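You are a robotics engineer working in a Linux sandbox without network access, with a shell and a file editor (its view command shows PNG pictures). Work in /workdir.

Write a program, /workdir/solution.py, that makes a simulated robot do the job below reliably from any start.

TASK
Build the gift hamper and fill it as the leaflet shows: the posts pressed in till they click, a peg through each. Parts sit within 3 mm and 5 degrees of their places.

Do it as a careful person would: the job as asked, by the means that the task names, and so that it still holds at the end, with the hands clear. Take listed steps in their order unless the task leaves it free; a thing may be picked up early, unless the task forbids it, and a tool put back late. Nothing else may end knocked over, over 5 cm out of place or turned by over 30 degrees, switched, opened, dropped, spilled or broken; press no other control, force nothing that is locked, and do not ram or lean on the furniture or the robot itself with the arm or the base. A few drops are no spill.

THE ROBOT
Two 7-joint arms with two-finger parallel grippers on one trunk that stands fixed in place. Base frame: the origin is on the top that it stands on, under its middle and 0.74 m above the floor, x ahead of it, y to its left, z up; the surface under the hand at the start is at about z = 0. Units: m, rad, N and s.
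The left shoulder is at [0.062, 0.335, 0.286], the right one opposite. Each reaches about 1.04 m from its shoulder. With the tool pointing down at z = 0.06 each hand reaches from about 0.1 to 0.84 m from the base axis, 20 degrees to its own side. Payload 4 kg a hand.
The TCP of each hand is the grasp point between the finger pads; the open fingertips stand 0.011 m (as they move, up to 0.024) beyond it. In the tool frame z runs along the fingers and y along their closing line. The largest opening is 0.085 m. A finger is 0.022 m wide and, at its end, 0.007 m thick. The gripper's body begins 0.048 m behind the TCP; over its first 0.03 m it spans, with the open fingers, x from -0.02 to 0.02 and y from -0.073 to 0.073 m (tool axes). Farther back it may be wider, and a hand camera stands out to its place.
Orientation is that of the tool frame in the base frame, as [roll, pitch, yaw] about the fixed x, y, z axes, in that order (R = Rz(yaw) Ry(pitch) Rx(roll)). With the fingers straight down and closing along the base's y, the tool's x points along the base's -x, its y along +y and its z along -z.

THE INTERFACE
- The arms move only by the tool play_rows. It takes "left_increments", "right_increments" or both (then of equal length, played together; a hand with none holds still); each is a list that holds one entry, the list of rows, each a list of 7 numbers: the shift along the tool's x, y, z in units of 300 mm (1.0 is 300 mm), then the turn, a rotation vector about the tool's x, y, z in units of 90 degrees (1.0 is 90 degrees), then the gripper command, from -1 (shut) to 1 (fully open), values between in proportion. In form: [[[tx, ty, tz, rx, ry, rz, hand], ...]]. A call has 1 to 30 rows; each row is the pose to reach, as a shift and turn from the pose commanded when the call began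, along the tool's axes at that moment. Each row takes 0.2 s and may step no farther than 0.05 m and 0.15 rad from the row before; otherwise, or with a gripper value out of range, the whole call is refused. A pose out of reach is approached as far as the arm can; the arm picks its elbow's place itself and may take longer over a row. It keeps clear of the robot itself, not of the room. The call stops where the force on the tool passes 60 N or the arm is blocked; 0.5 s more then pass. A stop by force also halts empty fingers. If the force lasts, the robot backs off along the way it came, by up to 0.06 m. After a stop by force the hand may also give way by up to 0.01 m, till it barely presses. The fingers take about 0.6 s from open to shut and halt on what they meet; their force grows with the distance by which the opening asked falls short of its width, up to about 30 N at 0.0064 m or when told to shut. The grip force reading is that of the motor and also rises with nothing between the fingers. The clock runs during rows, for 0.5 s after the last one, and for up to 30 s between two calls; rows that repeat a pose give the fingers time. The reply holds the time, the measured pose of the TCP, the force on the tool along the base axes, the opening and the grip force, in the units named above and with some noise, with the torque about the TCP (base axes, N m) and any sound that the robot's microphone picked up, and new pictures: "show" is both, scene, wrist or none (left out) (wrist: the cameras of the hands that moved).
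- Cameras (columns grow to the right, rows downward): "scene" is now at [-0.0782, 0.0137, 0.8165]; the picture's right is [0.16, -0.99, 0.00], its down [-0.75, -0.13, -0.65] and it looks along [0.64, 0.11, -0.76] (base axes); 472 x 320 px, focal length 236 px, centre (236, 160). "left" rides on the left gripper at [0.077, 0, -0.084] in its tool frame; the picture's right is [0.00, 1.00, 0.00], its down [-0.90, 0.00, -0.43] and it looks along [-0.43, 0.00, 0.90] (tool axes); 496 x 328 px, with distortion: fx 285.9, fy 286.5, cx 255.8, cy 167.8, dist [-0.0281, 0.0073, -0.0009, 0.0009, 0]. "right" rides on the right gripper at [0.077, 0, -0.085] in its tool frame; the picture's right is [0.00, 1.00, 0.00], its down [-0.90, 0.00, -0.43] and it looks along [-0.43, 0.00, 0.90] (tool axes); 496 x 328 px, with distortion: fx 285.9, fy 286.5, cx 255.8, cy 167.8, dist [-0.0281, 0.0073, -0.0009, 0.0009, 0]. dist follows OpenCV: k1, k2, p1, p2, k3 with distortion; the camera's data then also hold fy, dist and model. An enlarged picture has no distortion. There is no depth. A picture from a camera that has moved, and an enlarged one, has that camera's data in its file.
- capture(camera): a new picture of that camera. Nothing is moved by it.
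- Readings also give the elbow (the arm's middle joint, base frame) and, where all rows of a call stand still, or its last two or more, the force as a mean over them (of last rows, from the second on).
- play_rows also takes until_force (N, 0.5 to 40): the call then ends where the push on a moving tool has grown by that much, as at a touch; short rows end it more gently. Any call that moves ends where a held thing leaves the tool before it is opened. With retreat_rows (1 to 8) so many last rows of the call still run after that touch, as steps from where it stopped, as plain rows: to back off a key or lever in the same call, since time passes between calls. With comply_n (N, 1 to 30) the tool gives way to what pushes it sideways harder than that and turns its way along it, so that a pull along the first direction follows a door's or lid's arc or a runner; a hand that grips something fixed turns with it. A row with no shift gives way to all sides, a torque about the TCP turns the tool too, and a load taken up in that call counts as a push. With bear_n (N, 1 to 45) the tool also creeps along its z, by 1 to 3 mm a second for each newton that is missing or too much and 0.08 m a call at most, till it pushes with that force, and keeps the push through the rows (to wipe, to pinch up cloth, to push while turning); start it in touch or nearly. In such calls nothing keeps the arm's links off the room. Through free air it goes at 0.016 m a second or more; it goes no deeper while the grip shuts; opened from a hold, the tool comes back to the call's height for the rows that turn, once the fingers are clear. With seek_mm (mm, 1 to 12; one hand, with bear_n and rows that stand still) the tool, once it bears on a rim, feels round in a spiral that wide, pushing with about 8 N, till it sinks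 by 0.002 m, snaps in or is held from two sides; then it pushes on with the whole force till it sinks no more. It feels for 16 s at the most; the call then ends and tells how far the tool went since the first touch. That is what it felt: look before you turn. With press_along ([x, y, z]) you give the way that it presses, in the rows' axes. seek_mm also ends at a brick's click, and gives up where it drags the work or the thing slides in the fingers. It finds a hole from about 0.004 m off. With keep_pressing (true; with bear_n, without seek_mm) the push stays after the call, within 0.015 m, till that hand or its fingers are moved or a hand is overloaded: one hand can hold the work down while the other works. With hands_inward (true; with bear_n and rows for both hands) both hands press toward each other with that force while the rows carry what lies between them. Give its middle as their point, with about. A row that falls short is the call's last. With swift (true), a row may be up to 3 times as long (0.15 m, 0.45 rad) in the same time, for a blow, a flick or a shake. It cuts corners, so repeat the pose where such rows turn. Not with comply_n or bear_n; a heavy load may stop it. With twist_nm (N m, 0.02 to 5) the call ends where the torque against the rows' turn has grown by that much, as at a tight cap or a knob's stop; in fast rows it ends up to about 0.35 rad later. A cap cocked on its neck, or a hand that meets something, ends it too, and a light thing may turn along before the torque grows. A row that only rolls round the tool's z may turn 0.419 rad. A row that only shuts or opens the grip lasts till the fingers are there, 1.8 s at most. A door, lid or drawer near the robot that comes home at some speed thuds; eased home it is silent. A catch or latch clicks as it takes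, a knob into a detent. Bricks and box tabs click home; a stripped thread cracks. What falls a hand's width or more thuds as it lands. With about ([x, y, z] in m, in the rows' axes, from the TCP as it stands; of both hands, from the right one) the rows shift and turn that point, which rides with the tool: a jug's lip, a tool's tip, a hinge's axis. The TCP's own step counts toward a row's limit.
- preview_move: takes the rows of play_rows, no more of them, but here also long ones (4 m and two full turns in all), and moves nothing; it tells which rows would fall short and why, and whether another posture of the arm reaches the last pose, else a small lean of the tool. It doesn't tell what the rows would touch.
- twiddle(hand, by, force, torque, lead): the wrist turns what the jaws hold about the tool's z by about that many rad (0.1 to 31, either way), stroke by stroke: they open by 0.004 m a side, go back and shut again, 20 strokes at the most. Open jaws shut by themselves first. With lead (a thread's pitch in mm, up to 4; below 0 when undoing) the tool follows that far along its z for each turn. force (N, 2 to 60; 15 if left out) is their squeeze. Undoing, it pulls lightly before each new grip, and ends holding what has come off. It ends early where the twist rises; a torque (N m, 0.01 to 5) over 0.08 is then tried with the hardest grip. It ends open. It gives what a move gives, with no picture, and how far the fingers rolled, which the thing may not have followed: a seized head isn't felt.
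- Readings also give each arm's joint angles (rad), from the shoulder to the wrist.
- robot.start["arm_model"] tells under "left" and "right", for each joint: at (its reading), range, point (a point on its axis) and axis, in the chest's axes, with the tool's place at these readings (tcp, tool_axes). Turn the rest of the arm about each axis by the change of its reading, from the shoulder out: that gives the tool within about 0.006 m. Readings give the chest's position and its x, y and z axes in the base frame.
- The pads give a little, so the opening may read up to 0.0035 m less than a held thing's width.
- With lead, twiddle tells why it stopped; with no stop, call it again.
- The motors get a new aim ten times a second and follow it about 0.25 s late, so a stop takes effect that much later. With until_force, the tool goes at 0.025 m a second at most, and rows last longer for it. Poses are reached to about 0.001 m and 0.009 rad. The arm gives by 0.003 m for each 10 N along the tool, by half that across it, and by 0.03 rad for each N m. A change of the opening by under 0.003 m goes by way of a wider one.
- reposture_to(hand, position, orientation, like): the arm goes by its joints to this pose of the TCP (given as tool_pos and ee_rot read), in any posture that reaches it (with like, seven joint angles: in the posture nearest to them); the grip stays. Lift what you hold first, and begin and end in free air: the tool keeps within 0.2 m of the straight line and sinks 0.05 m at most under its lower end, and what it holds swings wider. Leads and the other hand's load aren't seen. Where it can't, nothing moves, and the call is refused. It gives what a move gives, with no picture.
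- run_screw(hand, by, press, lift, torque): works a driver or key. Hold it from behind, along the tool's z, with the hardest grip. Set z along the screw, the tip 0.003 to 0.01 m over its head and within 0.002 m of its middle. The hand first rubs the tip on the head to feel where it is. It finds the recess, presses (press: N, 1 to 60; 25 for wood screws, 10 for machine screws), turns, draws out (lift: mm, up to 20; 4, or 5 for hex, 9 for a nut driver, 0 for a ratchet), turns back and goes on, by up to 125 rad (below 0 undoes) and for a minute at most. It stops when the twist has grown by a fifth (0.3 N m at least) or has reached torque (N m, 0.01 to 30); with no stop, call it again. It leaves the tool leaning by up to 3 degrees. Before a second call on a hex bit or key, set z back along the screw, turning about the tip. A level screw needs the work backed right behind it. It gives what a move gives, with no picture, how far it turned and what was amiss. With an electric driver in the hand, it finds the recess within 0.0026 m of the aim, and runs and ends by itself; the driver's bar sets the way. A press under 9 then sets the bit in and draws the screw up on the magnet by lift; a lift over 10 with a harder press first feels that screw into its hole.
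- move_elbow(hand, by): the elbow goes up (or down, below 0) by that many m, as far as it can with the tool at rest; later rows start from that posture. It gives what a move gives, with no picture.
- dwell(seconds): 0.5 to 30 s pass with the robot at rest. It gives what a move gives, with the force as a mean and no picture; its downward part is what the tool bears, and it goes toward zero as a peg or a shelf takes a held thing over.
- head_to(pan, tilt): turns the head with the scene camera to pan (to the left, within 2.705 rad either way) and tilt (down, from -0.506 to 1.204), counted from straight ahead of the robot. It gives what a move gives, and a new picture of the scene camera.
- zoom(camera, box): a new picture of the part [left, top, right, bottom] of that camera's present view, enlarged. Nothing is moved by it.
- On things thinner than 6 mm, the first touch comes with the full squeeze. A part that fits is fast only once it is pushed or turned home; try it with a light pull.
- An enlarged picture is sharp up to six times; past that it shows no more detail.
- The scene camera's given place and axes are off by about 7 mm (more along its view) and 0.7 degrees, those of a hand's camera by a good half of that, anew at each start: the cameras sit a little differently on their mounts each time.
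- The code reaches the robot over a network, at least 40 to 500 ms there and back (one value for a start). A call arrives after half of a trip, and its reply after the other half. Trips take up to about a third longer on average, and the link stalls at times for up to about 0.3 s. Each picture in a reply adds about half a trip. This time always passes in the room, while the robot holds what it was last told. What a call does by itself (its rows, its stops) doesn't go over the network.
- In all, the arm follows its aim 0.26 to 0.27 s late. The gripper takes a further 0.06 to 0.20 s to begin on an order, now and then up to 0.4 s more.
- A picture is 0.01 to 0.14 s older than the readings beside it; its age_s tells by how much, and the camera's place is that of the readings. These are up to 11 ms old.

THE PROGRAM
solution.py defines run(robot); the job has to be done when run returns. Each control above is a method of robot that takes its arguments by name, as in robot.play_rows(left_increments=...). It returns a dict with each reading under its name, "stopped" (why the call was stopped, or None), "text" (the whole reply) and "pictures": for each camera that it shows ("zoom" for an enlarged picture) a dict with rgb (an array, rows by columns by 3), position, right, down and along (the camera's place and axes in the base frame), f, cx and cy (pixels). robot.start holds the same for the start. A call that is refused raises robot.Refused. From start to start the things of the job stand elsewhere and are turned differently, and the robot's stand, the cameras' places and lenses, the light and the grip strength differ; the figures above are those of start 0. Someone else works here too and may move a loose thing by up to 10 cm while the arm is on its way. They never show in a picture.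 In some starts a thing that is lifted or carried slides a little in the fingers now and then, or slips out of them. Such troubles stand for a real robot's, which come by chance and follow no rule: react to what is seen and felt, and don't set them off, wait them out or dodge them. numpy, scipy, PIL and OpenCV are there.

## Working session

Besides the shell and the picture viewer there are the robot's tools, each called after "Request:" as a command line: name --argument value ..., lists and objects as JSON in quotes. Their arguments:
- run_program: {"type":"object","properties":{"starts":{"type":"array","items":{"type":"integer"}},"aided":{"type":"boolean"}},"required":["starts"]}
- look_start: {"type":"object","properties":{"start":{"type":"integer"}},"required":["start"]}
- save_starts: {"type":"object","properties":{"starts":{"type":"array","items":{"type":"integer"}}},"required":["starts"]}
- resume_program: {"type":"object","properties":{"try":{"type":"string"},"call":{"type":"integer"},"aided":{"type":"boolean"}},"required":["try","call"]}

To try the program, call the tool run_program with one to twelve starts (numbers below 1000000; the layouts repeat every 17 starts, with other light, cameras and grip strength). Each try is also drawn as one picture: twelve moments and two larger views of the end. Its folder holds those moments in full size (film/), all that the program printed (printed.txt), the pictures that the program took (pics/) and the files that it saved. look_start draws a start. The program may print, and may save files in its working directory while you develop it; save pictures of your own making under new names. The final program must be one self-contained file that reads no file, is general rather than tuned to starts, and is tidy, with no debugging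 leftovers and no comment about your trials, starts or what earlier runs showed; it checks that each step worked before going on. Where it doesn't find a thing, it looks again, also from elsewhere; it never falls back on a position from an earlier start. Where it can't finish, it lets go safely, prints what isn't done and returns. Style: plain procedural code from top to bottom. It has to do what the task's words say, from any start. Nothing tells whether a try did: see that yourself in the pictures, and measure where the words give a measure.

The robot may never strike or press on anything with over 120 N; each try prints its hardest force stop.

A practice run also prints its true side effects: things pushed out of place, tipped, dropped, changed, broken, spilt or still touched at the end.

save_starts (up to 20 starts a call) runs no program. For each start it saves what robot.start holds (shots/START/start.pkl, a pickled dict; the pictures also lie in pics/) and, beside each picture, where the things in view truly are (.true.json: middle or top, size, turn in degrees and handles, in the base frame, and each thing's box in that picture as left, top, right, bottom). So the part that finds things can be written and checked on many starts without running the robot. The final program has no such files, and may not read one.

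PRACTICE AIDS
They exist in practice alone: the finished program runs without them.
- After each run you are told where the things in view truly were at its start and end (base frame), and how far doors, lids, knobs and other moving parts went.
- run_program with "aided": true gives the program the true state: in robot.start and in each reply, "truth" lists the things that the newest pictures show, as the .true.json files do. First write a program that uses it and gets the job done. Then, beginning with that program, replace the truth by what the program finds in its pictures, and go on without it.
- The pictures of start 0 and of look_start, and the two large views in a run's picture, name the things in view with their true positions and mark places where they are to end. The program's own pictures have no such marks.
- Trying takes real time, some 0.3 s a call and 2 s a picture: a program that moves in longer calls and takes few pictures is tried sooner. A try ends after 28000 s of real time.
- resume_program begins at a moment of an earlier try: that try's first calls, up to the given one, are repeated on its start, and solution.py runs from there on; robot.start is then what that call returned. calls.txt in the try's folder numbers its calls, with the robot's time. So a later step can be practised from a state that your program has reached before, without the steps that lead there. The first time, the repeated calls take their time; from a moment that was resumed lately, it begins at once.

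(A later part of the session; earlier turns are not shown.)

Request:
run_program --starts '[200,201,202,203,204,205,206,207,208,209]'

```text
start 200: the program ran to its end; ended at 1572 s after 941 calls; force stops 0; side effects: none; picture: runs/022_start200/film.png
truly, at the start (base frame, m): hamper plinth middle [0.538, 0.12, 0.008], turned 94.0 degrees; deep hamper tray middle [0.544, 0.328, 0.03], turned 92.0 degrees; shallow hamper tray middle [0.509, -0.167, 0.021], turned 82.0 degrees; long notched divider middle [0.681, 0.113, 0.02], turned 100.0 degrees; short notched divider middle [0.706, 0.118, 0.02], turned 100.0 degrees; plain divider middle [0.758, 0.127, 0.018], turned 100.0 degrees; plain divider middle [0.732, 0.122, 0.018], turned 100.0 degrees; small dark honey jar middle [0.666, 0.312, 0.021], turned 59.0 degrees; small dark honey jar middle [0.789, 0.542, 0.021], turned 59.0 degrees; small pale honey jar middle [0.771, 0.248, 0.021], turned 51.0 degrees; small pale honey jar middle [0.403, 0.522, 0.021], turned -110.0 degrees; red tea bar middle [0.695, 0.442, 0.012], turned 171.0 degrees; green tea bar middle [0.579, 0.459, 0.012], turned -104.0 degrees; blue tea bar middle [0.525, 0.591, 0.012], turned -41.0 degrees; hamper lid middle [0.548, -0.334, 0.014], turned 1.0 degrees; hamper handle rail middle [0.753, -0.103, 0.007], turned 89.0 degrees
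truly, at the end (base frame, m): hamper plinth middle [0.539, 0.119, 0.008], turned 95.0 degrees; deep hamper tray middle [0.539, 0.119, 0.041], turned 95.0 degrees; shallow hamper tray middle [0.539, 0.119, 0.086], turned 95.0 degrees; long notched divider middle [0.539, 0.119, 0.035], turned 95.0 degrees; short notched divider middle [0.539, 0.119, 0.035], turned -175.0 degrees; plain divider middle [0.537, 0.144, 0.087], turned -176.0 degrees; plain divider middle [0.541, 0.093, 0.087], turned -175.0 degrees; small dark honey jar middle [0.508, 0.153, 0.041], turned 17.0 degrees; small dark honey jar middle [0.57, 0.083, 0.041], turned 153.0 degrees; small pale honey jar middle [0.564, 0.159, 0.041], turned -130.0 degrees; small pale honey jar middle [0.513, 0.079, 0.041], turned -105.0 degrees; red tea bar middle [0.544, 0.069, 0.086], turned 94.0 degrees; green tea bar middle [0.539, 0.118, 0.086], turned -85.0 degrees; blue tea bar middle [0.535, 0.17, 0.086], turned -85.0 degrees; hamper lid middle [0.539, 0.12, 0.114], turned 94.0 degrees; bamboo peg middle [0.547, 0.03, 0.175], turned 95.0 degrees
Setback with the pale jar: the pale jar does not sit in its place.
The hamper is built and filled.

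start 201: the program ran to its end; ended at 2459 s after 1092 calls; force stops 0; side effects: none; picture: runs/022_start201/film.png
truly, at the start (base frame, m): hamper plinth middle [0.511, 0.138, 0.008], turned 177.0 degrees; deep hamper tray middle [0.443, 0.33, 0.03], turned -178.0 degrees; shallow hamper tray middle [0.498, -0.07, 0.021], turned -101.0 degrees; long notched divider middle [0.655, 0.095, 0.02], turned 91.0 degrees; short notched divider middle [0.681, 0.096, 0.02], turned 91.0 degrees; plain divider middle [0.733, 0.096, 0.018], turned 91.0 degrees; plain divider middle [0.707, 0.096, 0.018], turned 91.0 degrees; small dark honey jar middle [0.605, 0.338, 0.021], turned 75.0 degrees; small dark honey jar middle [0.8, 0.276, 0.021], turned -6.0 degrees; small pale honey jar middle [0.709, 0.247, 0.021], turned 110.0 degrees; small pale honey jar middle [0.745, 0.557, 0.021], turned 133.0 degrees; red tea bar middle [0.714, 0.386, 0.012], turned -141.0 degrees; green tea bar middle [0.476, 0.565, 0.012], turned -10.0 degrees; blue tea bar middle [0.604, 0.507, 0.012], turned -4.0 degrees; hamper lid middle [0.543, -0.308, 0.014], turned 82.0 degrees; bamboo peg middle [0.719, -0.367, 0.005], turned 173.0 degrees
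truly, at the end (base frame, m): hamper plinth middle [0.511, 0.137, 0.008], turned 178.0 degrees; deep hamper tray middle [0.51, 0.138, 0.041], turned 178.0 degrees; shallow hamper tray middle [0.51, 0.138, 0.086], turned -2.0 degrees; long notched divider middle [0.51, 0.138, 0.035], turned 178.0 degrees; short notched divider middle [0.51, 0.137, 0.035], turned -92.0 degrees; plain divider middle [0.485, 0.139, 0.087], turned 88.0 degrees; plain divider middle [0.535, 0.137, 0.087], turned 88.0 degrees; small dark honey jar middle [0.472, 0.111, 0.041], turned -106.0 degrees; small dark honey jar middle [0.548, 0.165, 0.041], turned -98.0 degrees; small pale honey jar middle [0.546, 0.109, 0.041], turned 41.0 degrees; small pale honey jar middle [0.474, 0.167, 0.041], turned -140.0 degrees; red tea bar middle [0.56, 0.134, 0.086], turned -2.0 degrees; green tea bar middle [0.51, 0.137, 0.086], turned 178.0 degrees; blue tea bar middle [0.459, 0.139, 0.086], turned 178.0 degrees; hamper lid middle [0.51, 0.138, 0.114], turned 178.0 degrees; bamboo peg middle [0.422, 0.14, 0.175], turned -2.0 degrees
Setback with the deep tray: the deep tray slipped out of the fingers.
Setback with the long divider: the long divider slipped out of the fingers.
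Setback with the long divider: the fingers did not close on the long divider.
Setback with the long divider: the fingers did not close on the long divider.
The hamper is built and filled.

start 202: the program ran to its end; ended at 1365 s after 777 calls; force stops 0; side effects: none; picture: runs/022_start202/film.png
truly, at the start (base frame, m): hamper plinth middle [0.572, 0.131, 0.008], turned 87.0 degrees; deep hamper tray middle [0.505, 0.343, 0.03], turned 91.0 degrees; shallow hamper tray middle [0.501, -0.086, 0.021], turned 104.0 degrees; long notched divider middle [0.685, 0.108, 0.02], turned 93.0 degrees; short notched divider middle [0.711, 0.11, 0.02], turned 93.0 degrees; plain divider middle [0.763, 0.112, 0.018], turned 93.0 degrees; plain divider middle [0.737, 0.111, 0.018], turned 93.0 degrees; small dark honey jar middle [0.662, 0.434, 0.021], turned 80.0 degrees; small dark honey jar middle [0.63, 0.295, 0.021], turned -89.0 degrees; small pale honey jar middle [0.728, 0.245, 0.021], turned 119.0 degrees; small pale honey jar middle [0.741, 0.347, 0.021], turned 5.0 degrees; red tea bar middle [0.741, 0.549, 0.012], turned 31.0 degrees; green tea bar middle [0.449, 0.531, 0.012], turned -135.0 degrees; blue tea bar middle [0.583, 0.546, 0.012], turned -159.0 degrees; hamper lid middle [0.546, -0.301, 0.014], turned 100.0 degrees; bamboo peg middle [0.803, -0.295, 0.005], turned -141.0 degrees
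truly, at the end (base frame, m): hamper plinth middle [0.573, 0.134, 0.008], turned 87.0 degrees; deep hamper tray middle [0.573, 0.135, 0.041], turned -93.0 degrees; shallow hamper tray middle [0.572, 0.135, 0.086], turned 87.0 degrees; long notched divider middle [0.573, 0.135, 0.035], turned 87.0 degrees; short notched divider middle [0.573, 0.135, 0.035], turned -3.0 degrees; plain divider middle [0.573, 0.16, 0.087], turned 177.0 degrees; plain divider middle [0.571, 0.11, 0.087], turned 177.0 degrees; small dark honey jar middle [0.599, 0.096, 0.041], turned 122.0 degrees; small dark honey jar middle [0.546, 0.174, 0.041], turned 21.0 degrees; small pale honey jar middle [0.603, 0.17, 0.041], turned 50.0 degrees; small pale honey jar middle [0.542, 0.097, 0.041], turned -42.0 degrees; red tea bar middle [0.57, 0.085, 0.086], turned 87.0 degrees; green tea bar middle [0.572, 0.135, 0.086], turned 86.0 degrees; blue tea bar middle [0.576, 0.185, 0.086], turned 87.0 degrees; hamper lid middle [0.572, 0.135, 0.114], turned 87.0 degrees; bamboo peg middle [0.569, 0.046, 0.175], turned -96.0 degrees
The hamper is built and filled.

start 203: the program ran to its end; ended at 1358 s after 804 calls; force stops 0; side effects: none; picture: runs/022_start203/film.png
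truly, at the start (base frame, m): hamper plinth middle [0.533, 0.162, 0.008], turned 77.0 degrees; deep hamper tray middle [0.442, 0.416, 0.03], turned -115.0 degrees; shallow hamper tray middle [0.514, -0.115, 0.021], turned -87.0 degrees; long notched divider middle [0.703, 0.145, 0.02], turned 82.0 degrees; short notched divider middle [0.729, 0.141, 0.02], turned 82.0 degrees; plain divider middle [0.78, 0.134, 0.018], turned 82.0 degrees; plain divider middle [0.754, 0.138, 0.018], turned 82.0 degrees; small dark honey jar middle [0.6, 0.363, 0.021], turned -78.0 degrees; small dark honey jar middle [0.768, 0.299, 0.021], turned 176.0 degrees; small pale honey jar middle [0.77, 0.391, 0.021], turned 39.0 degrees; small pale honey jar middle [0.683, 0.321, 0.021], turned -21.0 degrees; red tea bar middle [0.742, 0.552, 0.012], turned 126.0 degrees; green tea bar middle [0.408, 0.597, 0.012], turned 60.0 degrees; blue tea bar middle [0.617, 0.579, 0.012], turned -18.0 degrees; hamper lid middle [0.556, -0.327, 0.014], turned -16.0 degrees; hamper handle rail middle [0.768, -0.087, 0.007], turned 85.0 degrees
truly, at the end (base frame, m): hamper plinth middle [0.533, 0.161, 0.008], turned 77.0 degrees; deep hamper tray middle [0.533, 0.161, 0.041], turned -102.0 degrees; shallow hamper tray middle [0.532, 0.162, 0.086], turned 77.0 degrees; long notched divider middle [0.532, 0.161, 0.035], turned -102.0 degrees; short notched divider middle [0.532, 0.162, 0.035], turned -12.0 degrees; plain divider middle [0.537, 0.186, 0.087], turned 167.0 degrees; plain divider middle [0.526, 0.137, 0.087], turned 168.0 degrees; small dark honey jar middle [0.512, 0.204, 0.041], turned 179.0 degrees; small dark honey jar middle [0.551, 0.118, 0.041], turned 142.0 degrees; small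 pale honey jar middle [0.568, 0.192, 0.041], turned -64.0 degrees; small pale honey jar middle [0.497, 0.131, 0.041], turned -101.0 degrees; green tea bar middle [0.531, 0.162, 0.086], turned 78.0 degrees; blue tea bar middle [0.543, 0.21, 0.086], turned -103.0 degrees; hamper lid middle [0.532, 0.161, 0.114], turned 77.0 degrees; bamboo peg middle [0.552, 0.248, 0.175], turned -103.0 degrees; bamboo peg middle [0.514, 0.074, 0.175], turned -102.0 degrees
The hamper is built and filled.

start 204: the program ran to its end; ended at 1478 s after 787 calls; force stops 0; side effects: none; picture: runs/022_start204/film.png
truly, at the start (base frame, m): hamper plinth middle [0.512, 0.126, 0.008], turned 100.0 degrees; deep hamper tray middle [0.491, 0.374, 0.03], turned 106.0 degrees; shallow hamper tray middle [0.484, -0.096, 0.021], turned 86.0 degrees; long notched divider middle [0.654, 0.087, 0.02], turned 95.0 degrees; short notched divider middle [0.68, 0.089, 0.02], turned 95.0 degrees; plain divider middle [0.732, 0.094, 0.018], turned 95.0 degrees; plain divider middle [0.706, 0.092, 0.018], turned 95.0 degrees; small dark honey jar middle [0.663, 0.355, 0.021], turned 152.0 degrees; small dark honey jar middle [0.78, 0.431, 0.021], turned 68.0 degrees; small pale honey jar middle [0.675, 0.224, 0.021], turned -88.0 degrees; small pale honey jar middle [0.76, 0.31, 0.021], turned -124.0 degrees; red tea bar middle [0.706, 0.559, 0.012], turned -177.0 degrees; green tea bar middle [0.432, 0.561, 0.012], turned -17.0 degrees; blue tea bar middle [0.642, 0.46, 0.012], turned 3.0 degrees; hamper lid middle [0.549, -0.313, 0.014], turned -167.0 degrees; bamboo peg middle [0.699, -0.253, 0.005], turned -108.0 degrees
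truly, at the end (base frame, m): hamper plinth middle [0.512, 0.128, 0.008], turned 101.0 degrees; deep hamper tray middle [0.511, 0.128, 0.041], turned 101.0 degrees; shallow hamper tray middle [0.511, 0.129, 0.086], turned -79.0 degrees; long notched divider middle [0.511, 0.128, 0.035], turned 101.0 degrees; short notched divider middle [0.511, 0.128, 0.035], turned 11.0 degrees; plain divider middle [0.505, 0.154, 0.087], turned -169.0 degrees; plain divider middle [0.515, 0.104, 0.087], turned 11.0 degrees; small dark honey jar middle [0.475, 0.159, 0.041], turned -107.0 degrees; small dark honey jar middle [0.547, 0.096, 0.041], turned 78.0 degrees; small pale honey jar middle [0.49, 0.086, 0.041], turned -32.0 degrees; small pale honey jar middle [0.532, 0.171, 0.041], turned -91.0 degrees; red tea bar middle [0.52, 0.079, 0.086], turned 101.0 degrees; green tea bar middle [0.511, 0.129, 0.086], turned -79.0 degrees; blue tea bar middle [0.502, 0.178, 0.086], turned -79.0 degrees; hamper lid middle [0.511, 0.128, 0.114], turned 100.0 degrees; bamboo peg middle [0.495, 0.214, 0.175], turned 100.0 degrees
The hamper is built and filled.

start 205: the program ran to its end; ended at 1437 s after 576 calls; force stops 0; side effects: none; picture: runs/022_start205/film.png
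truly, at the start (base frame, m): hamper plinth middle [0.516, 0.107, 0.008], turned 91.0 degrees; deep hamper tray middle [0.461, 0.346, 0.03], turned -21.0 degrees; shallow hamper tray middle [0.509, -0.113, 0.021], turned 85.0 degrees; long notched divider middle [0.656, 0.122, 0.02], turned 86.0 degrees; short notched divider middle [0.682, 0.12, 0.02], turned 86.0 degrees; plain divider middle [0.734, 0.116, 0.018], turned 86.0 degrees; plain divider middle [0.708, 0.118, 0.018], turned 86.0 degrees; small dark honey jar middle [0.751, 0.279, 0.021], turned 145.0 degrees; small dark honey jar middle [0.435, 0.589, 0.021], turned -38.0 degrees; small pale honey jar middle [0.623, 0.436, 0.021], turned -36.0 degrees; small pale honey jar middle [0.722, 0.382, 0.021], turned 61.0 degrees; red tea bar middle [0.733, 0.537, 0.012], turned 50.0 degrees; green tea bar middle [0.455, 0.473, 0.012], turned 92.0 degrees; blue tea bar middle [0.587, 0.622, 0.012], turned -50.0 degrees; hamper lid middle [0.513, -0.309, 0.014], turned -109.0 degrees; hamper handle rail middle [0.781, -0.088, 0.007], turned 86.0 degrees
truly, at the end (base frame, m): hamper plinth middle [0.525, 0.26, 0.008], turned 126.0 degrees; deep hamper tray middle [0.565, 0.276, 0.046], turned -21.0 degrees; shallow hamper tray middle [0.509, -0.113, 0.021], turned 85.0 degrees; long notched divider middle [0.572, 0.302, 0.04], turned -180.0 degrees; short notched divider middle [0.682, 0.12, 0.02], turned 86.0 degrees; plain divider middle [0.734, 0.117, 0.018], turned 86.0 degrees; plain divider middle [0.708, 0.118, 0.018], turned 86.0 degrees; small dark honey jar middle [0.751, 0.279, 0.021], turned 145.0 degrees; small dark honey jar middle [0.435, 0.589, 0.021], turned -38.0 degrees; small pale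 honey jar middle [0.623, 0.436, 0.021], turned -36.0 degrees; small pale honey jar middle [0.722, 0.382, 0.021], turned 61.0 degrees; red tea bar middle [0.733, 0.537, 0.012], turned 50.0 degrees; green tea bar middle [0.455, 0.473, 0.012], turned 92.0 degrees; blue tea bar middle [0.587, 0.622, 0.012], turned -50.0 degrees; hamper lid middle [0.513, -0.309, 0.014], turned -109.0 degrees; hamper handle rail middle [0.781, -0.088, 0.007], turned 86.0 degrees
Setback with the long divider: the long divider did not go in.
Setback with the long divider: no long divider was found.
Setback with the long divider: the hamper is not where it was.
Setback with the long divider: no long divider was found.
Setback with the long divider: the hamper is not where it was.
Setback with the long divider: the hamper is not where it was.
Setback with the long divider: the hamper is not where it was.
Setback with the long divider: the hamper is not where it was.
Not done: long divider, short divider, pale jar, dark jar, dark jar, pale jar, shallow tray, plain divider, plain divider, red bar, green bar, blue bar, lid, post, post, rail, peg, peg.

start 206: the program ran to its end; ended at 1856 s after 943 calls; force stops 0; side effects: none; picture: runs/022_start206/film.png
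truly, at the start (base frame, m): hamper plinth middle [0.566, 0.114, 0.008], turned 88.0 degrees; deep hamper tray middle [0.439, 0.335, 0.03], turned -84.0 degrees; shallow hamper tray middle [0.494, -0.098, 0.021], turned 85.0 degrees; long notched divider middle [0.686, 0.151, 0.02], turned 93.0 degrees; short notched divider middle [0.712, 0.152, 0.02], turned 93.0 degrees; plain divider middle [0.764, 0.155, 0.018], turned 93.0 degrees; plain divider middle [0.738, 0.153, 0.018], turned 93.0 degrees; small dark honey jar middle [0.69, 0.292, 0.021], turned -66.0 degrees; small dark honey jar middle [0.447, 0.072, 0.021], turned -175.0 degrees; small pale honey jar middle [0.778, 0.292, 0.021], turned 24.0 degrees; small pale honey jar middle [0.589, 0.389, 0.021], turned -179.0 degrees; red tea bar middle [0.754, 0.473, 0.012], turned -153.0 degrees; green tea bar middle [0.502, 0.505, 0.012], turned 85.0 degrees; blue tea bar middle [0.62, 0.491, 0.012], turned 162.0 degrees; hamper lid middle [0.588, -0.304, 0.014], turned -73.0 degrees; bamboo peg middle [0.715, -0.364, 0.005], turned 98.0 degrees
truly, at the end (base frame, m): hamper plinth middle [0.566, 0.112, 0.008], turned 88.0 degrees; deep hamper tray middle [0.566, 0.113, 0.041], turned -92.0 degrees; shallow hamper tray middle [0.565, 0.112, 0.086], turned -92.0 degrees; long notched divider middle [0.566, 0.112, 0.035], turned 88.0 degrees; short notched divider middle [0.565, 0.113, 0.035], turned 178.0 degrees; plain divider middle [0.566, 0.138, 0.087], turned 177.0 degrees; plain divider middle [0.564, 0.087, 0.087], turned 178.0 degrees; small dark honey jar middle [0.539, 0.151, 0.041], turned -46.0 degrees; small dark honey jar middle [0.593, 0.072, 0.041], turned 138.0 degrees; small pale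 honey jar middle [0.596, 0.148, 0.041], turned 45.0 degrees; small pale honey jar middle [0.537, 0.076, 0.041], turned -158.0 degrees; red tea bar middle [0.563, 0.06, 0.086], turned -92.0 degrees; green tea bar middle [0.566, 0.112, 0.086], turned 88.0 degrees; blue tea bar middle [0.569, 0.163, 0.086], turned 88.0 degrees; hamper lid middle [0.565, 0.112, 0.114], turned -92.0 degrees; bamboo peg middle [0.57, 0.2, 0.175], turned -92.0 degrees
Setback with the blue bar: the blue bar slipped out of the fingers.
Setback with the peg: the peg slipped out of the fingers.
The hamper is built and filled.

start 207: the program ran to its end; ended at 1581 s after 770 calls; force stops 0; side effects: none; picture: runs/022_start207/film.png
truly, at the start (base frame, m): hamper plinth middle [0.537, 0.115, 0.008], turned 92.0 degrees; deep hamper tray middle [0.468, 0.321, 0.03], turned 15.0 degrees; shallow hamper tray middle [0.499, -0.097, 0.021], turned 80.0 degrees; long notched divider middle [0.703, 0.174, 0.02], turned 101.0 degrees; short notched divider middle [0.728, 0.179, 0.02], turned 101.0 degrees; plain divider middle [0.779, 0.189, 0.018], turned 101.0 degrees; plain divider middle [0.754, 0.184, 0.018], turned 101.0 degrees; small dark honey jar middle [0.407, 0.482, 0.021], turned -35.0 degrees; small dark honey jar middle [0.547, 0.489, 0.021], turned -150.0 degrees; small pale honey jar middle [0.611, 0.274, 0.021], turned 146.0 degrees; small pale honey jar middle [0.463, 0.569, 0.021], turned -143.0 degrees; red tea bar middle [0.725, 0.36, 0.012], turned 158.0 degrees; green tea bar middle [0.641, 0.467, 0.012], turned 7.0 degrees; blue tea bar middle [0.723, 0.513, 0.012], turned -160.0 degrees; hamper lid middle [0.493, -0.319, 0.014], turned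 108.0 degrees; bamboo peg middle [0.67, -0.361, 0.005], turned 102.0 degrees
truly, at the end (base frame, m): hamper plinth middle [0.538, 0.116, 0.008], turned 91.0 degrees; deep hamper tray middle [0.538, 0.116, 0.041], turned 91.0 degrees; shallow hamper tray middle [0.538, 0.115, 0.086], turned -89.0 degrees; long notched divider middle [0.538, 0.116, 0.035], turned 91.0 degrees; short notched divider middle [0.538, 0.116, 0.035], turned 1.0 degrees; plain divider middle [0.538, 0.14, 0.087], turned -179.0 degrees; plain divider middle [0.539, 0.09, 0.087], turned -179.0 degrees; small dark honey jar middle [0.508, 0.153, 0.041], turned -34.0 degrees; small dark honey jar middle [0.567, 0.08, 0.041], turned -171.0 degrees; small pale honey jar middle [0.509, 0.078, 0.041], turned -122.0 degrees; small pale honey jar middle [0.566, 0.154, 0.041], turned -141.0 degrees; red tea bar middle [0.54, 0.065, 0.086], turned 91.0 degrees; green tea bar middle [0.537, 0.115, 0.086], turned 92.0 degrees; blue tea bar middle [0.538, 0.167, 0.086], turned -88.0 degrees; hamper lid middle [0.539, 0.115, 0.114], turned 91.0 degrees; bamboo peg middle [0.54, 0.027, 0.175], turned 91.0 degrees
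Setback with the green bar: the green bar is not where it was.
The hamper is built and filled.

start 208: the program ran to its end; ended at 1527 s after 793 calls; force stops 0; side effects: none; picture: runs/022_start208/film.png
truly, at the start (base frame, m): hamper plinth middle [0.525, 0.127, 0.008], turned -177.0 degrees; deep hamper tray middle [0.448, 0.321, 0.03], turned 172.0 degrees; shallow hamper tray middle [0.512, -0.074, 0.021], turned 72.0 degrees; long notched divider middle [0.702, 0.114, 0.02], turned 88.0 degrees; short notched divider middle [0.728, 0.113, 0.02], turned 88.0 degrees; plain divider middle [0.78, 0.111, 0.018], turned 88.0 degrees; plain divider middle [0.754, 0.112, 0.018], turned 88.0 degrees; small dark honey jar middle [0.76, 0.262, 0.021], turned -26.0 degrees; small dark honey jar middle [0.454, 0.448, 0.021], turned 76.0 degrees; small pale honey jar middle [0.597, 0.261, 0.021], turned -144.0 degrees; small pale honey jar middle [0.483, 0.517, 0.021], turned 177.0 degrees; red tea bar middle [0.72, 0.421, 0.012], turned -114.0 degrees; green tea bar middle [0.766, 0.523, 0.012], turned 62.0 degrees; blue tea bar middle [0.62, 0.587, 0.012], turned -93.0 degrees; hamper lid middle [0.56, -0.323, 0.014], turned -92.0 degrees; bamboo peg middle [0.666, -0.349, 0.005], turned 132.0 degrees
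truly, at the end (base frame, m): hamper plinth middle [0.524, 0.126, 0.008], turned -177.0 degrees; deep hamper tray middle [0.525, 0.127, 0.041], turned -178.0 degrees; shallow hamper tray middle [0.524, 0.127, 0.086], turned -178.0 degrees; long notched divider middle [0.524, 0.127, 0.035], turned -177.0 degrees; short notched divider middle [0.525, 0.126, 0.035], turned 92.0 degrees; plain divider middle [0.499, 0.126, 0.087], turned 92.0 degrees; plain divider middle [0.549, 0.128, 0.087], turned 92.0 degrees; small dark honey jar middle [0.559, 0.156, 0.041], turned -47.0 degrees; small dark honey jar middle [0.488, 0.096, 0.041], turned -168.0 degrees; small pale honey jar middle [0.485, 0.154, 0.041], turned -142.0 degrees; small pale honey jar middle [0.563, 0.1, 0.041], turned 112.0 degrees; red tea bar middle [0.574, 0.127, 0.086], turned -177.0 degrees; green tea bar middle [0.523, 0.127, 0.086], turned 2.0 degrees; blue tea bar middle [0.473, 0.125, 0.086], turned -178.0 degrees; hamper lid middle [0.524, 0.127, 0.114], turned 3.0 degrees; bamboo peg middle [0.436, 0.122, 0.175], turned -177.0 degrees
Setback with the deep tray: the deep tray is not where it was.
The hamper is built and filled.

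start 209: the program ran to its end; ended at 1439 s after 816 calls; force stops 0; side effects: none; picture: runs/022_start209/film.png
truly, at the start (base frame, m): hamper plinth middle [0.516, 0.124, 0.008], turned 79.0 degrees; deep hamper tray middle [0.518, 0.34, 0.03], turned 90.0 degrees; shallow hamper tray middle [0.516, -0.094, 0.021], turned 96.0 degrees; long notched divider middle [0.715, 0.178, 0.02], turned 85.0 degrees; short notched divider middle [0.741, 0.176, 0.02], turned 85.0 degrees; plain divider middle [0.793, 0.171, 0.018], turned 85.0 degrees; plain divider middle [0.767, 0.173, 0.018], turned 85.0 degrees; small dark honey jar middle [0.766, 0.462, 0.021], turned 170.0 degrees; small dark honey jar middle [0.635, 0.295, 0.021], turned 57.0 degrees; small pale honey jar middle [0.797, 0.345, 0.021], turned -142.0 degrees; small pale honey jar middle [0.659, 0.372, 0.021], turned 100.0 degrees; red tea bar middle [0.7, 0.511, 0.012], turned 178.0 degrees; green tea bar middle [0.44, 0.501, 0.012], turned -179.0 degrees; blue tea bar middle [0.574, 0.529, 0.012], turned -23.0 degrees; hamper lid middle [0.528, -0.29, 0.014], turned -89.0 degrees; bamboo peg middle [0.782, -0.273, 0.005], turned 114.0 degrees
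truly, at the end (base frame, m): hamper plinth middle [0.516, 0.122, 0.008], turned 79.0 degrees; deep hamper tray middle [0.516, 0.123, 0.041], turned 79.0 degrees; shallow hamper tray middle [0.516, 0.123, 0.086], turned 79.0 degrees; long notched divider middle [0.516, 0.123, 0.035], turned 79.0 degrees; short notched divider middle [0.517, 0.123, 0.035], turned 169.0 degrees; plain divider middle [0.52, 0.148, 0.087], turned 169.0 degrees; plain divider middle [0.511, 0.098, 0.087], turned 169.0 degrees; small dark honey jar middle [0.538, 0.081, 0.041], turned -158.0 degrees; small dark honey jar middle [0.495, 0.164, 0.041], turned 136.0 degrees; small pale honey jar middle [0.551, 0.154, 0.041], turned -153.0 degrees; small pale honey jar middle [0.482, 0.092, 0.041], turned 23.0 degrees; red tea bar middle [0.507, 0.072, 0.086], turned -102.0 degrees; green tea bar middle [0.517, 0.122, 0.086], turned -100.0 degrees; blue tea bar middle [0.526, 0.172, 0.086], turned -101.0 degrees; hamper lid middle [0.517, 0.123, 0.114], turned 79.0 degrees; bamboo peg middle [0.5, 0.037, 0.175], turned -101.0 degrees
Setback with the short divider: the short divider is not where it was.
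Setback with the dark jar: the dark jar is not where it was.
The hamper is built and filled.
```

```bash
cd /workdir; grep -v "^   #\|lined up" runs/022_start205/log.txt | cut -c1-160 | head -90
```

```text
STEP 0 deep tray call 32 cpu 34
 > choose deep tray cpu 34
 > overview cpu 34
  fit[0] hamper v[37] su=0.95 col=1.00 d=[ 0.47  0.34 -0.3 ] [ 0.3  0.6 -0.5] at [515.8 106.5  -0.3]
 > take deep tray left cost=0.0 open=26 grasp=[  0.   -59.    63.05] [   0.  3141.6    0. ] cpu 34
  fit[1] deep tray v[40] su=0.97 col=0.92 d=[ 0.33 -0.34  0.  ] [ 0.  -0.  -0.3] at [461.2 346.4  -0. ]
  fit[2] deep tray v[42] su=0.83 col=0.91 d=[ 0.14 -0.08  0.  ] [0.  0.  0.3] at [461.1 346.6   0. ]
  fit[3] deep tray v[47] su=0.86 col=0.86 d=[-0.19  0.05 -0.12] [-0.8  1.2 -0.4] at [462.5 347.   59.2]
  fit[4] deep tray v[47] su=0.87 col=0.86 d=[-0.19  0.02 -0.11] [-1.4  1.1 -0.3] at [462.5 347.   59.2]
  fit[5] deep tray v[47] su=0.86 col=0.86 d=[-0.2   0.04 -0.11] [-1.1  1.4 -0.5] at [462.5 347.   59.2]
 LOAD moved 0.2mm 2mrad [-0.19  0.05 -0.12] [-0.8  1.2 -0.4]
 > seat_part deep tray cpu 35
 > aim_at_seat deep tray cpu 35
  fit[6] deep tray v[49] su=0.91 col=0.91 d=[-0.19 -0.03 -0.15] [-0.8  2.2  0. ] at [515.3 104.7  51.9]
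  fit[7] deep tray v[49] su=0.91 col=0.91 d=[-0.21 -0.   -0.18] [-0.4  2.7 -0. ] at [515.2 104.6  51.9]
  fit[8] deep tray v[49] su=0.91 col=0.91 d=[-0.21  0.   -0.18] [-0.2  2.7 -0. ] at [515.2 104.6  51.9]
 LOAD moved 0.1mm 1mrad [-0.   -0.07 -0.04] [0.  1.  0.4]
  fit[9] deep tray v[51] su=0.90 col=0.90 d=[-0.12 -0.04 -0.19] [-1.1  0.8 -0.1] at [515.6 108.3  19.1]
  fit[10] deep tray v[51] su=0.91 col=0.90 d=[-0.12 -0.04 -0.22] [-0.9  0.9 -0.1] at [515.6 108.3  19.1]
  fit[11] deep tray v[51] su=0.91 col=0.90 d=[-0.12 -0.03 -0.22] [-0.8  0.9 -0.1] at [515.6 108.3  19.1]
 LOAD moved 0.1mm 1mrad [ 0.07 -0.02 -0.04] [-0.3 -1.4 -0.1]
  fit[12] hamper v[37, 49, 51] su=0.94 col=1.00 d=[ 0.01 -0.05 -0.22] [0.5 1.2 0.7] at [515.8 106.5  -0.2]
  fit[13] plinth v[37, 49, 51] su=0.94 col=0.91 d=[ 0.01  0.01 -0.04] [0.1 0.3 0.1] at [515.8 106.5  -0.3]
 > enter deep tray cpu 36
 > push_home deep tray cpu 36
 > ease_in cpu 36
  fit[14] deep tray v[59] su=0.81 col=0.89 d=[ 0.    0.01 -0.01] [ 0.2 -2.1  0.3] at [515.5 106.7  10.9]
  fit[15] deep tray v[59] su=0.84 col=0.89 d=[ 0.03 -0.   -0.03] [-0.2 -3.   0.4] at [515.5 106.7  10.8]
  fit[16] deep tray v[59] su=0.83 col=0.89 d=[ 0.03 -0.01 -0.03] [-0.3 -3.1  0.5] at [515.5 106.7  10.8]
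 LOAD moved 0.2mm 3mrad [0.12 0.05 0.18] [ 1.2 -2.9  0.3]
 > let_go cpu 36
 > look_round cpu 36
  fit[17] hamper v[64, 67, 69] su=0.92 col=1.00 d=[ 0.2   0.02 -0.1 ] [0.  0.3 0. ] at [515.8 106.7  -0.1]
  fit[18] deep tray v[64, 67, 69] su=0.93 col=0.89 d=[ 0.19  0.38 -0.11] [-0.7  0.6  2.3] at [515.4 106.9  10.8]
  fit[19] deep tray v[64, 67, 69] su=0.93 col=0.89 d=[ 0.18  0.35 -2.11] [-1.6  1.   2.3] at [515.5 106.8  10.8]
  fit[20] deep tray v[64, 67, 69] su=0.93 col=0.89 d=[ 0.18  0.35 -2.11] [-1.6  1.   2.3] at [515.5 106.8  10.8]
  fit[21] deep tray v[67, 69, 64] su=0.93 col=0.89 d=[ 0.18  0.35 -2.11] [-1.6  1.   2.3] at [515.5 106.8  10.8]
  fit[22] deep tray v[67, 69, 64] su=0.93 col=0.89 d=[ 0.18  0.35 -2.11] [-1.6  1.   2.3] at [515.5 106.8  10.8]
  fit[23] deep tray v[69, 64, 67] su=0.93 col=0.91 d=[ 0.18  0.35 -2.11] [-1.6  1.   2.3] at [515.5 106.8  10.8]
  fit[24] deep tray v[69, 64, 67] su=0.93 col=0.91 d=[ 0.18  0.35 -2.11] [-1.6  1.   2.3] at [515.5 106.8  10.8]
 SEATED deep tray miss=0.3 [ 0.19  0.38 -0.11] [-0.7  0.6  2.3]
  fit[25] plinth v[64, 67, 69] su=0.92 col=0.82 d=[ 0.  0. -0.] [0. 0. 0.] at [515.8 106.7  -0.1]
  fit[26] deep tray v[64, 67, 69] su=0.93 col=0.89 d=[ 0.  0. -0.] [-0.  0.  0.] at [515.4 106.9  10.8]
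 PLAY [0.18 0.38 0.  ] [0.  0.  2.3]
STEP 1 long divider call 69 cpu 39
 > choose long divider cpu 39
 > overview cpu 39
  fit[27] hamper v[71] su=0.95 col=1.00 d=[-0.22  0.19 -0.14] [0.1 1.9 0.6] at [515.6 106.5  -0.1]
 > take long divider left cost=0.0 open=13 grasp=[ 0.  0. 39.] [   0.  3141.6    0. ] cpu 39
  fit[28] long divider v[74] su=0.93 col=0.93 d=[ 0.52  0.3  -0.  ] [-0.  0. -1.] at [655.9 121.8   5. ]
  fit[29] long divider v[76] su=0.92 col=0.93 d=[ 0.14 -0.03  0.  ] [-0.   0.  -0.6] at [655.9 121.9   5. ]
  fit[30] long divider v[81] su=0.91 col=0.87 d=[-0.2   0.05  0.1 ] [ 0.3  0.3 -0.3] at [655.2 121.4  63.9]
  fit[31] long divider v[81] su=0.93 col=0.87 d=[-0.32  0.05  1.06] [ 0.3  0.  -0.4] at [655.2 121.2  64.8]
  fit[32] long divider v[81] su=0.93 col=0.87 d=[-0.38  0.06  1.48] [ 0.1  0.1 -0.3] at [655.2 121.2  65.2]
 LOAD moved 0.2mm 1mrad [-0.2   0.05  0.1 ] [ 0.3  0.3 -0.3]
 > seat_part long divider cpu 40
 > aim_at_seat long divider cpu 40
  fit[33] long divider v[83] su=0.94 col=0.80 d=[-0.29  0.04  0.03] [ 0.4  0.5 -0.5] at [506.9 109.  113.7]
  fit[34] long divider v[83] su=0.93 col=0.80 d=[-0.35  0.04  1.01] [ 0.2  0.  -0.7] at [506.9 108.9 114.7]
  fit[35] long divider v[83] su=0.93 col=0.80 d=[-0.41  0.05  1.48] [ 0.1  0.2 -0.7] at [506.8 108.8 115.2]
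 LOAD moved 0.1mm 0mrad [-0.09 -0.01 -0.07] [ 0.1  0.1 -0.3]
  fit[36] long divider v[85] su=0.93 col=0.81 d=[-0.21  0.03  0.1 ] [ 0.3  0.4 -0.4] at [507.5 107.1  83.1]
  fit[37] long divider v[85] su=0.93 col=0.81 d=[-0.31  0.04  1.06] [ 0.2  0.  -0.5] at [507.5 107.   84.1]
  fit[38] long divider v[85] su=0.93 col=0.81 d=[-0.37  0.04  1.41] [ 0.1  0.1 -0.5] at [507.5 107.   84.4]
 LOAD moved 0.1mm 0mrad [ 0.07 -0.01  0.07] [-0.1 -0.   0.1]
  fit[39] hamper v[71, 83, 85] su=0.94 col=1.00 d=[ 0.02 -0.11 -0.06] [-0.1  1.9 -0.1] at [515.7 106.5  -0.1]
  fit[40] deep tray v[71, 83, 85] su=0.94 col=0.90 d=[ 0.01  0.01 -0.01] [ 0.1  0.2 -0.2] at [515.4 106.7  10.9]
 > thread long divider cpu 40
 > square_up long divider cpu 40
 > aim_at_seat long divider cpu 41
  fit[41] long divider v[155] su=0.88 col=0.81 d=[0.03 0.08 0.01] [-0.3  0.2 -0. ] at [507.2 106.1 114.5]
  fit[42] long divider v[155] su=0.89 col=0.81 d=[-1.05  0.08  0.  ] [-0.7  0.  -0. ] at [507.3 105.  114.5]
  fit[43] long divider v[155] su=0.89 col=0.81 d=[-1.06  0.07  0.01] [-0.7  0.1 -0.1] at [507.3 105.  114.5]
 LOAD moved 0.1mm 0mrad [0.03 0.08 0.01] [-0.3  0.2 -0. ]
  fit[44] long divider v[157] su=0.89 col=0.83 d=[-0.02  0.06  0.01] [-0.7  0.1  0.7] at [506.3 106.3  82.7]
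  fit[45] long divider v[157] su=0.88 col=0.83 d=[-1.04  0.06  0.09] [-1.3  0.   0.9] at [506.4 105.3  82.8]
  fit[46] long divider v[157] su=0.88 col=0.83 d=[-1.06  0.06  0.36] [-1.4  0.1  0.8] at [506.4 105.3  83. ]
 LOAD moved 0.1mm 1mrad [-0.05 -0.02  0.  ] [-0.4 -0.   0.7]
  fit[47] hamper v[71, 155, 157] su=0.90 col=1.00 d=[ 0.22  0.29 -0.18] [-0.6  3.3  1. ] at [515.4 106.7  -0.2]
  fit[48] deep tray v[71, 155, 157] su=0.90 col=0.90 d=[ 0.06  0.02 -0.02] [ 0.2  0.1 -0.3] at [515.  107.   10.8]
 > thread long divider cpu 42
 > square_up long divider cpu 42
 > aim_at_seat long divider cpu 42
  fit[49] long divider v[220] su=0.87 col=0.81 d=[0.   0.01 0.  ] [-0.4  0.2  0.7] at [507.  107.6 113.9]
  fit[50] long divider v[220] su=0.89 col=0.82 d=[-1.28  0.02  0.05] [-0.7 -0.   1.1] at [507.  106.3 114. ]
  fit[51] long divider v[220] su=0.89 col=0.82 d=[-1.28  0.02  0.18] [-0.7 -0.   1.1] at [507.  106.3 114.1]
 LOAD moved 0.0mm 1mrad [0.   0.01 0.  ] [-0.4  0.2  0.7]
  fit[52] long divider v[222] su=0.86 col=0.83 d=[0.   0.01 0.01] [-0.3  0.2  0.5] at [508.1 106.5  81.9]
  fit[53] long divider v[222] su=0.88 col=0.83 d=[-1.19  0.02  0.17] [-0.4 -0.   0.9] at [508.1 105.3  82. ]
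  fit[54] long divider v[222] su=0.87 col=0.82 d=[-1.19  0.01  0.71] [-0.5 -0.   0.7] at [508.1 105.3  82.6]
```

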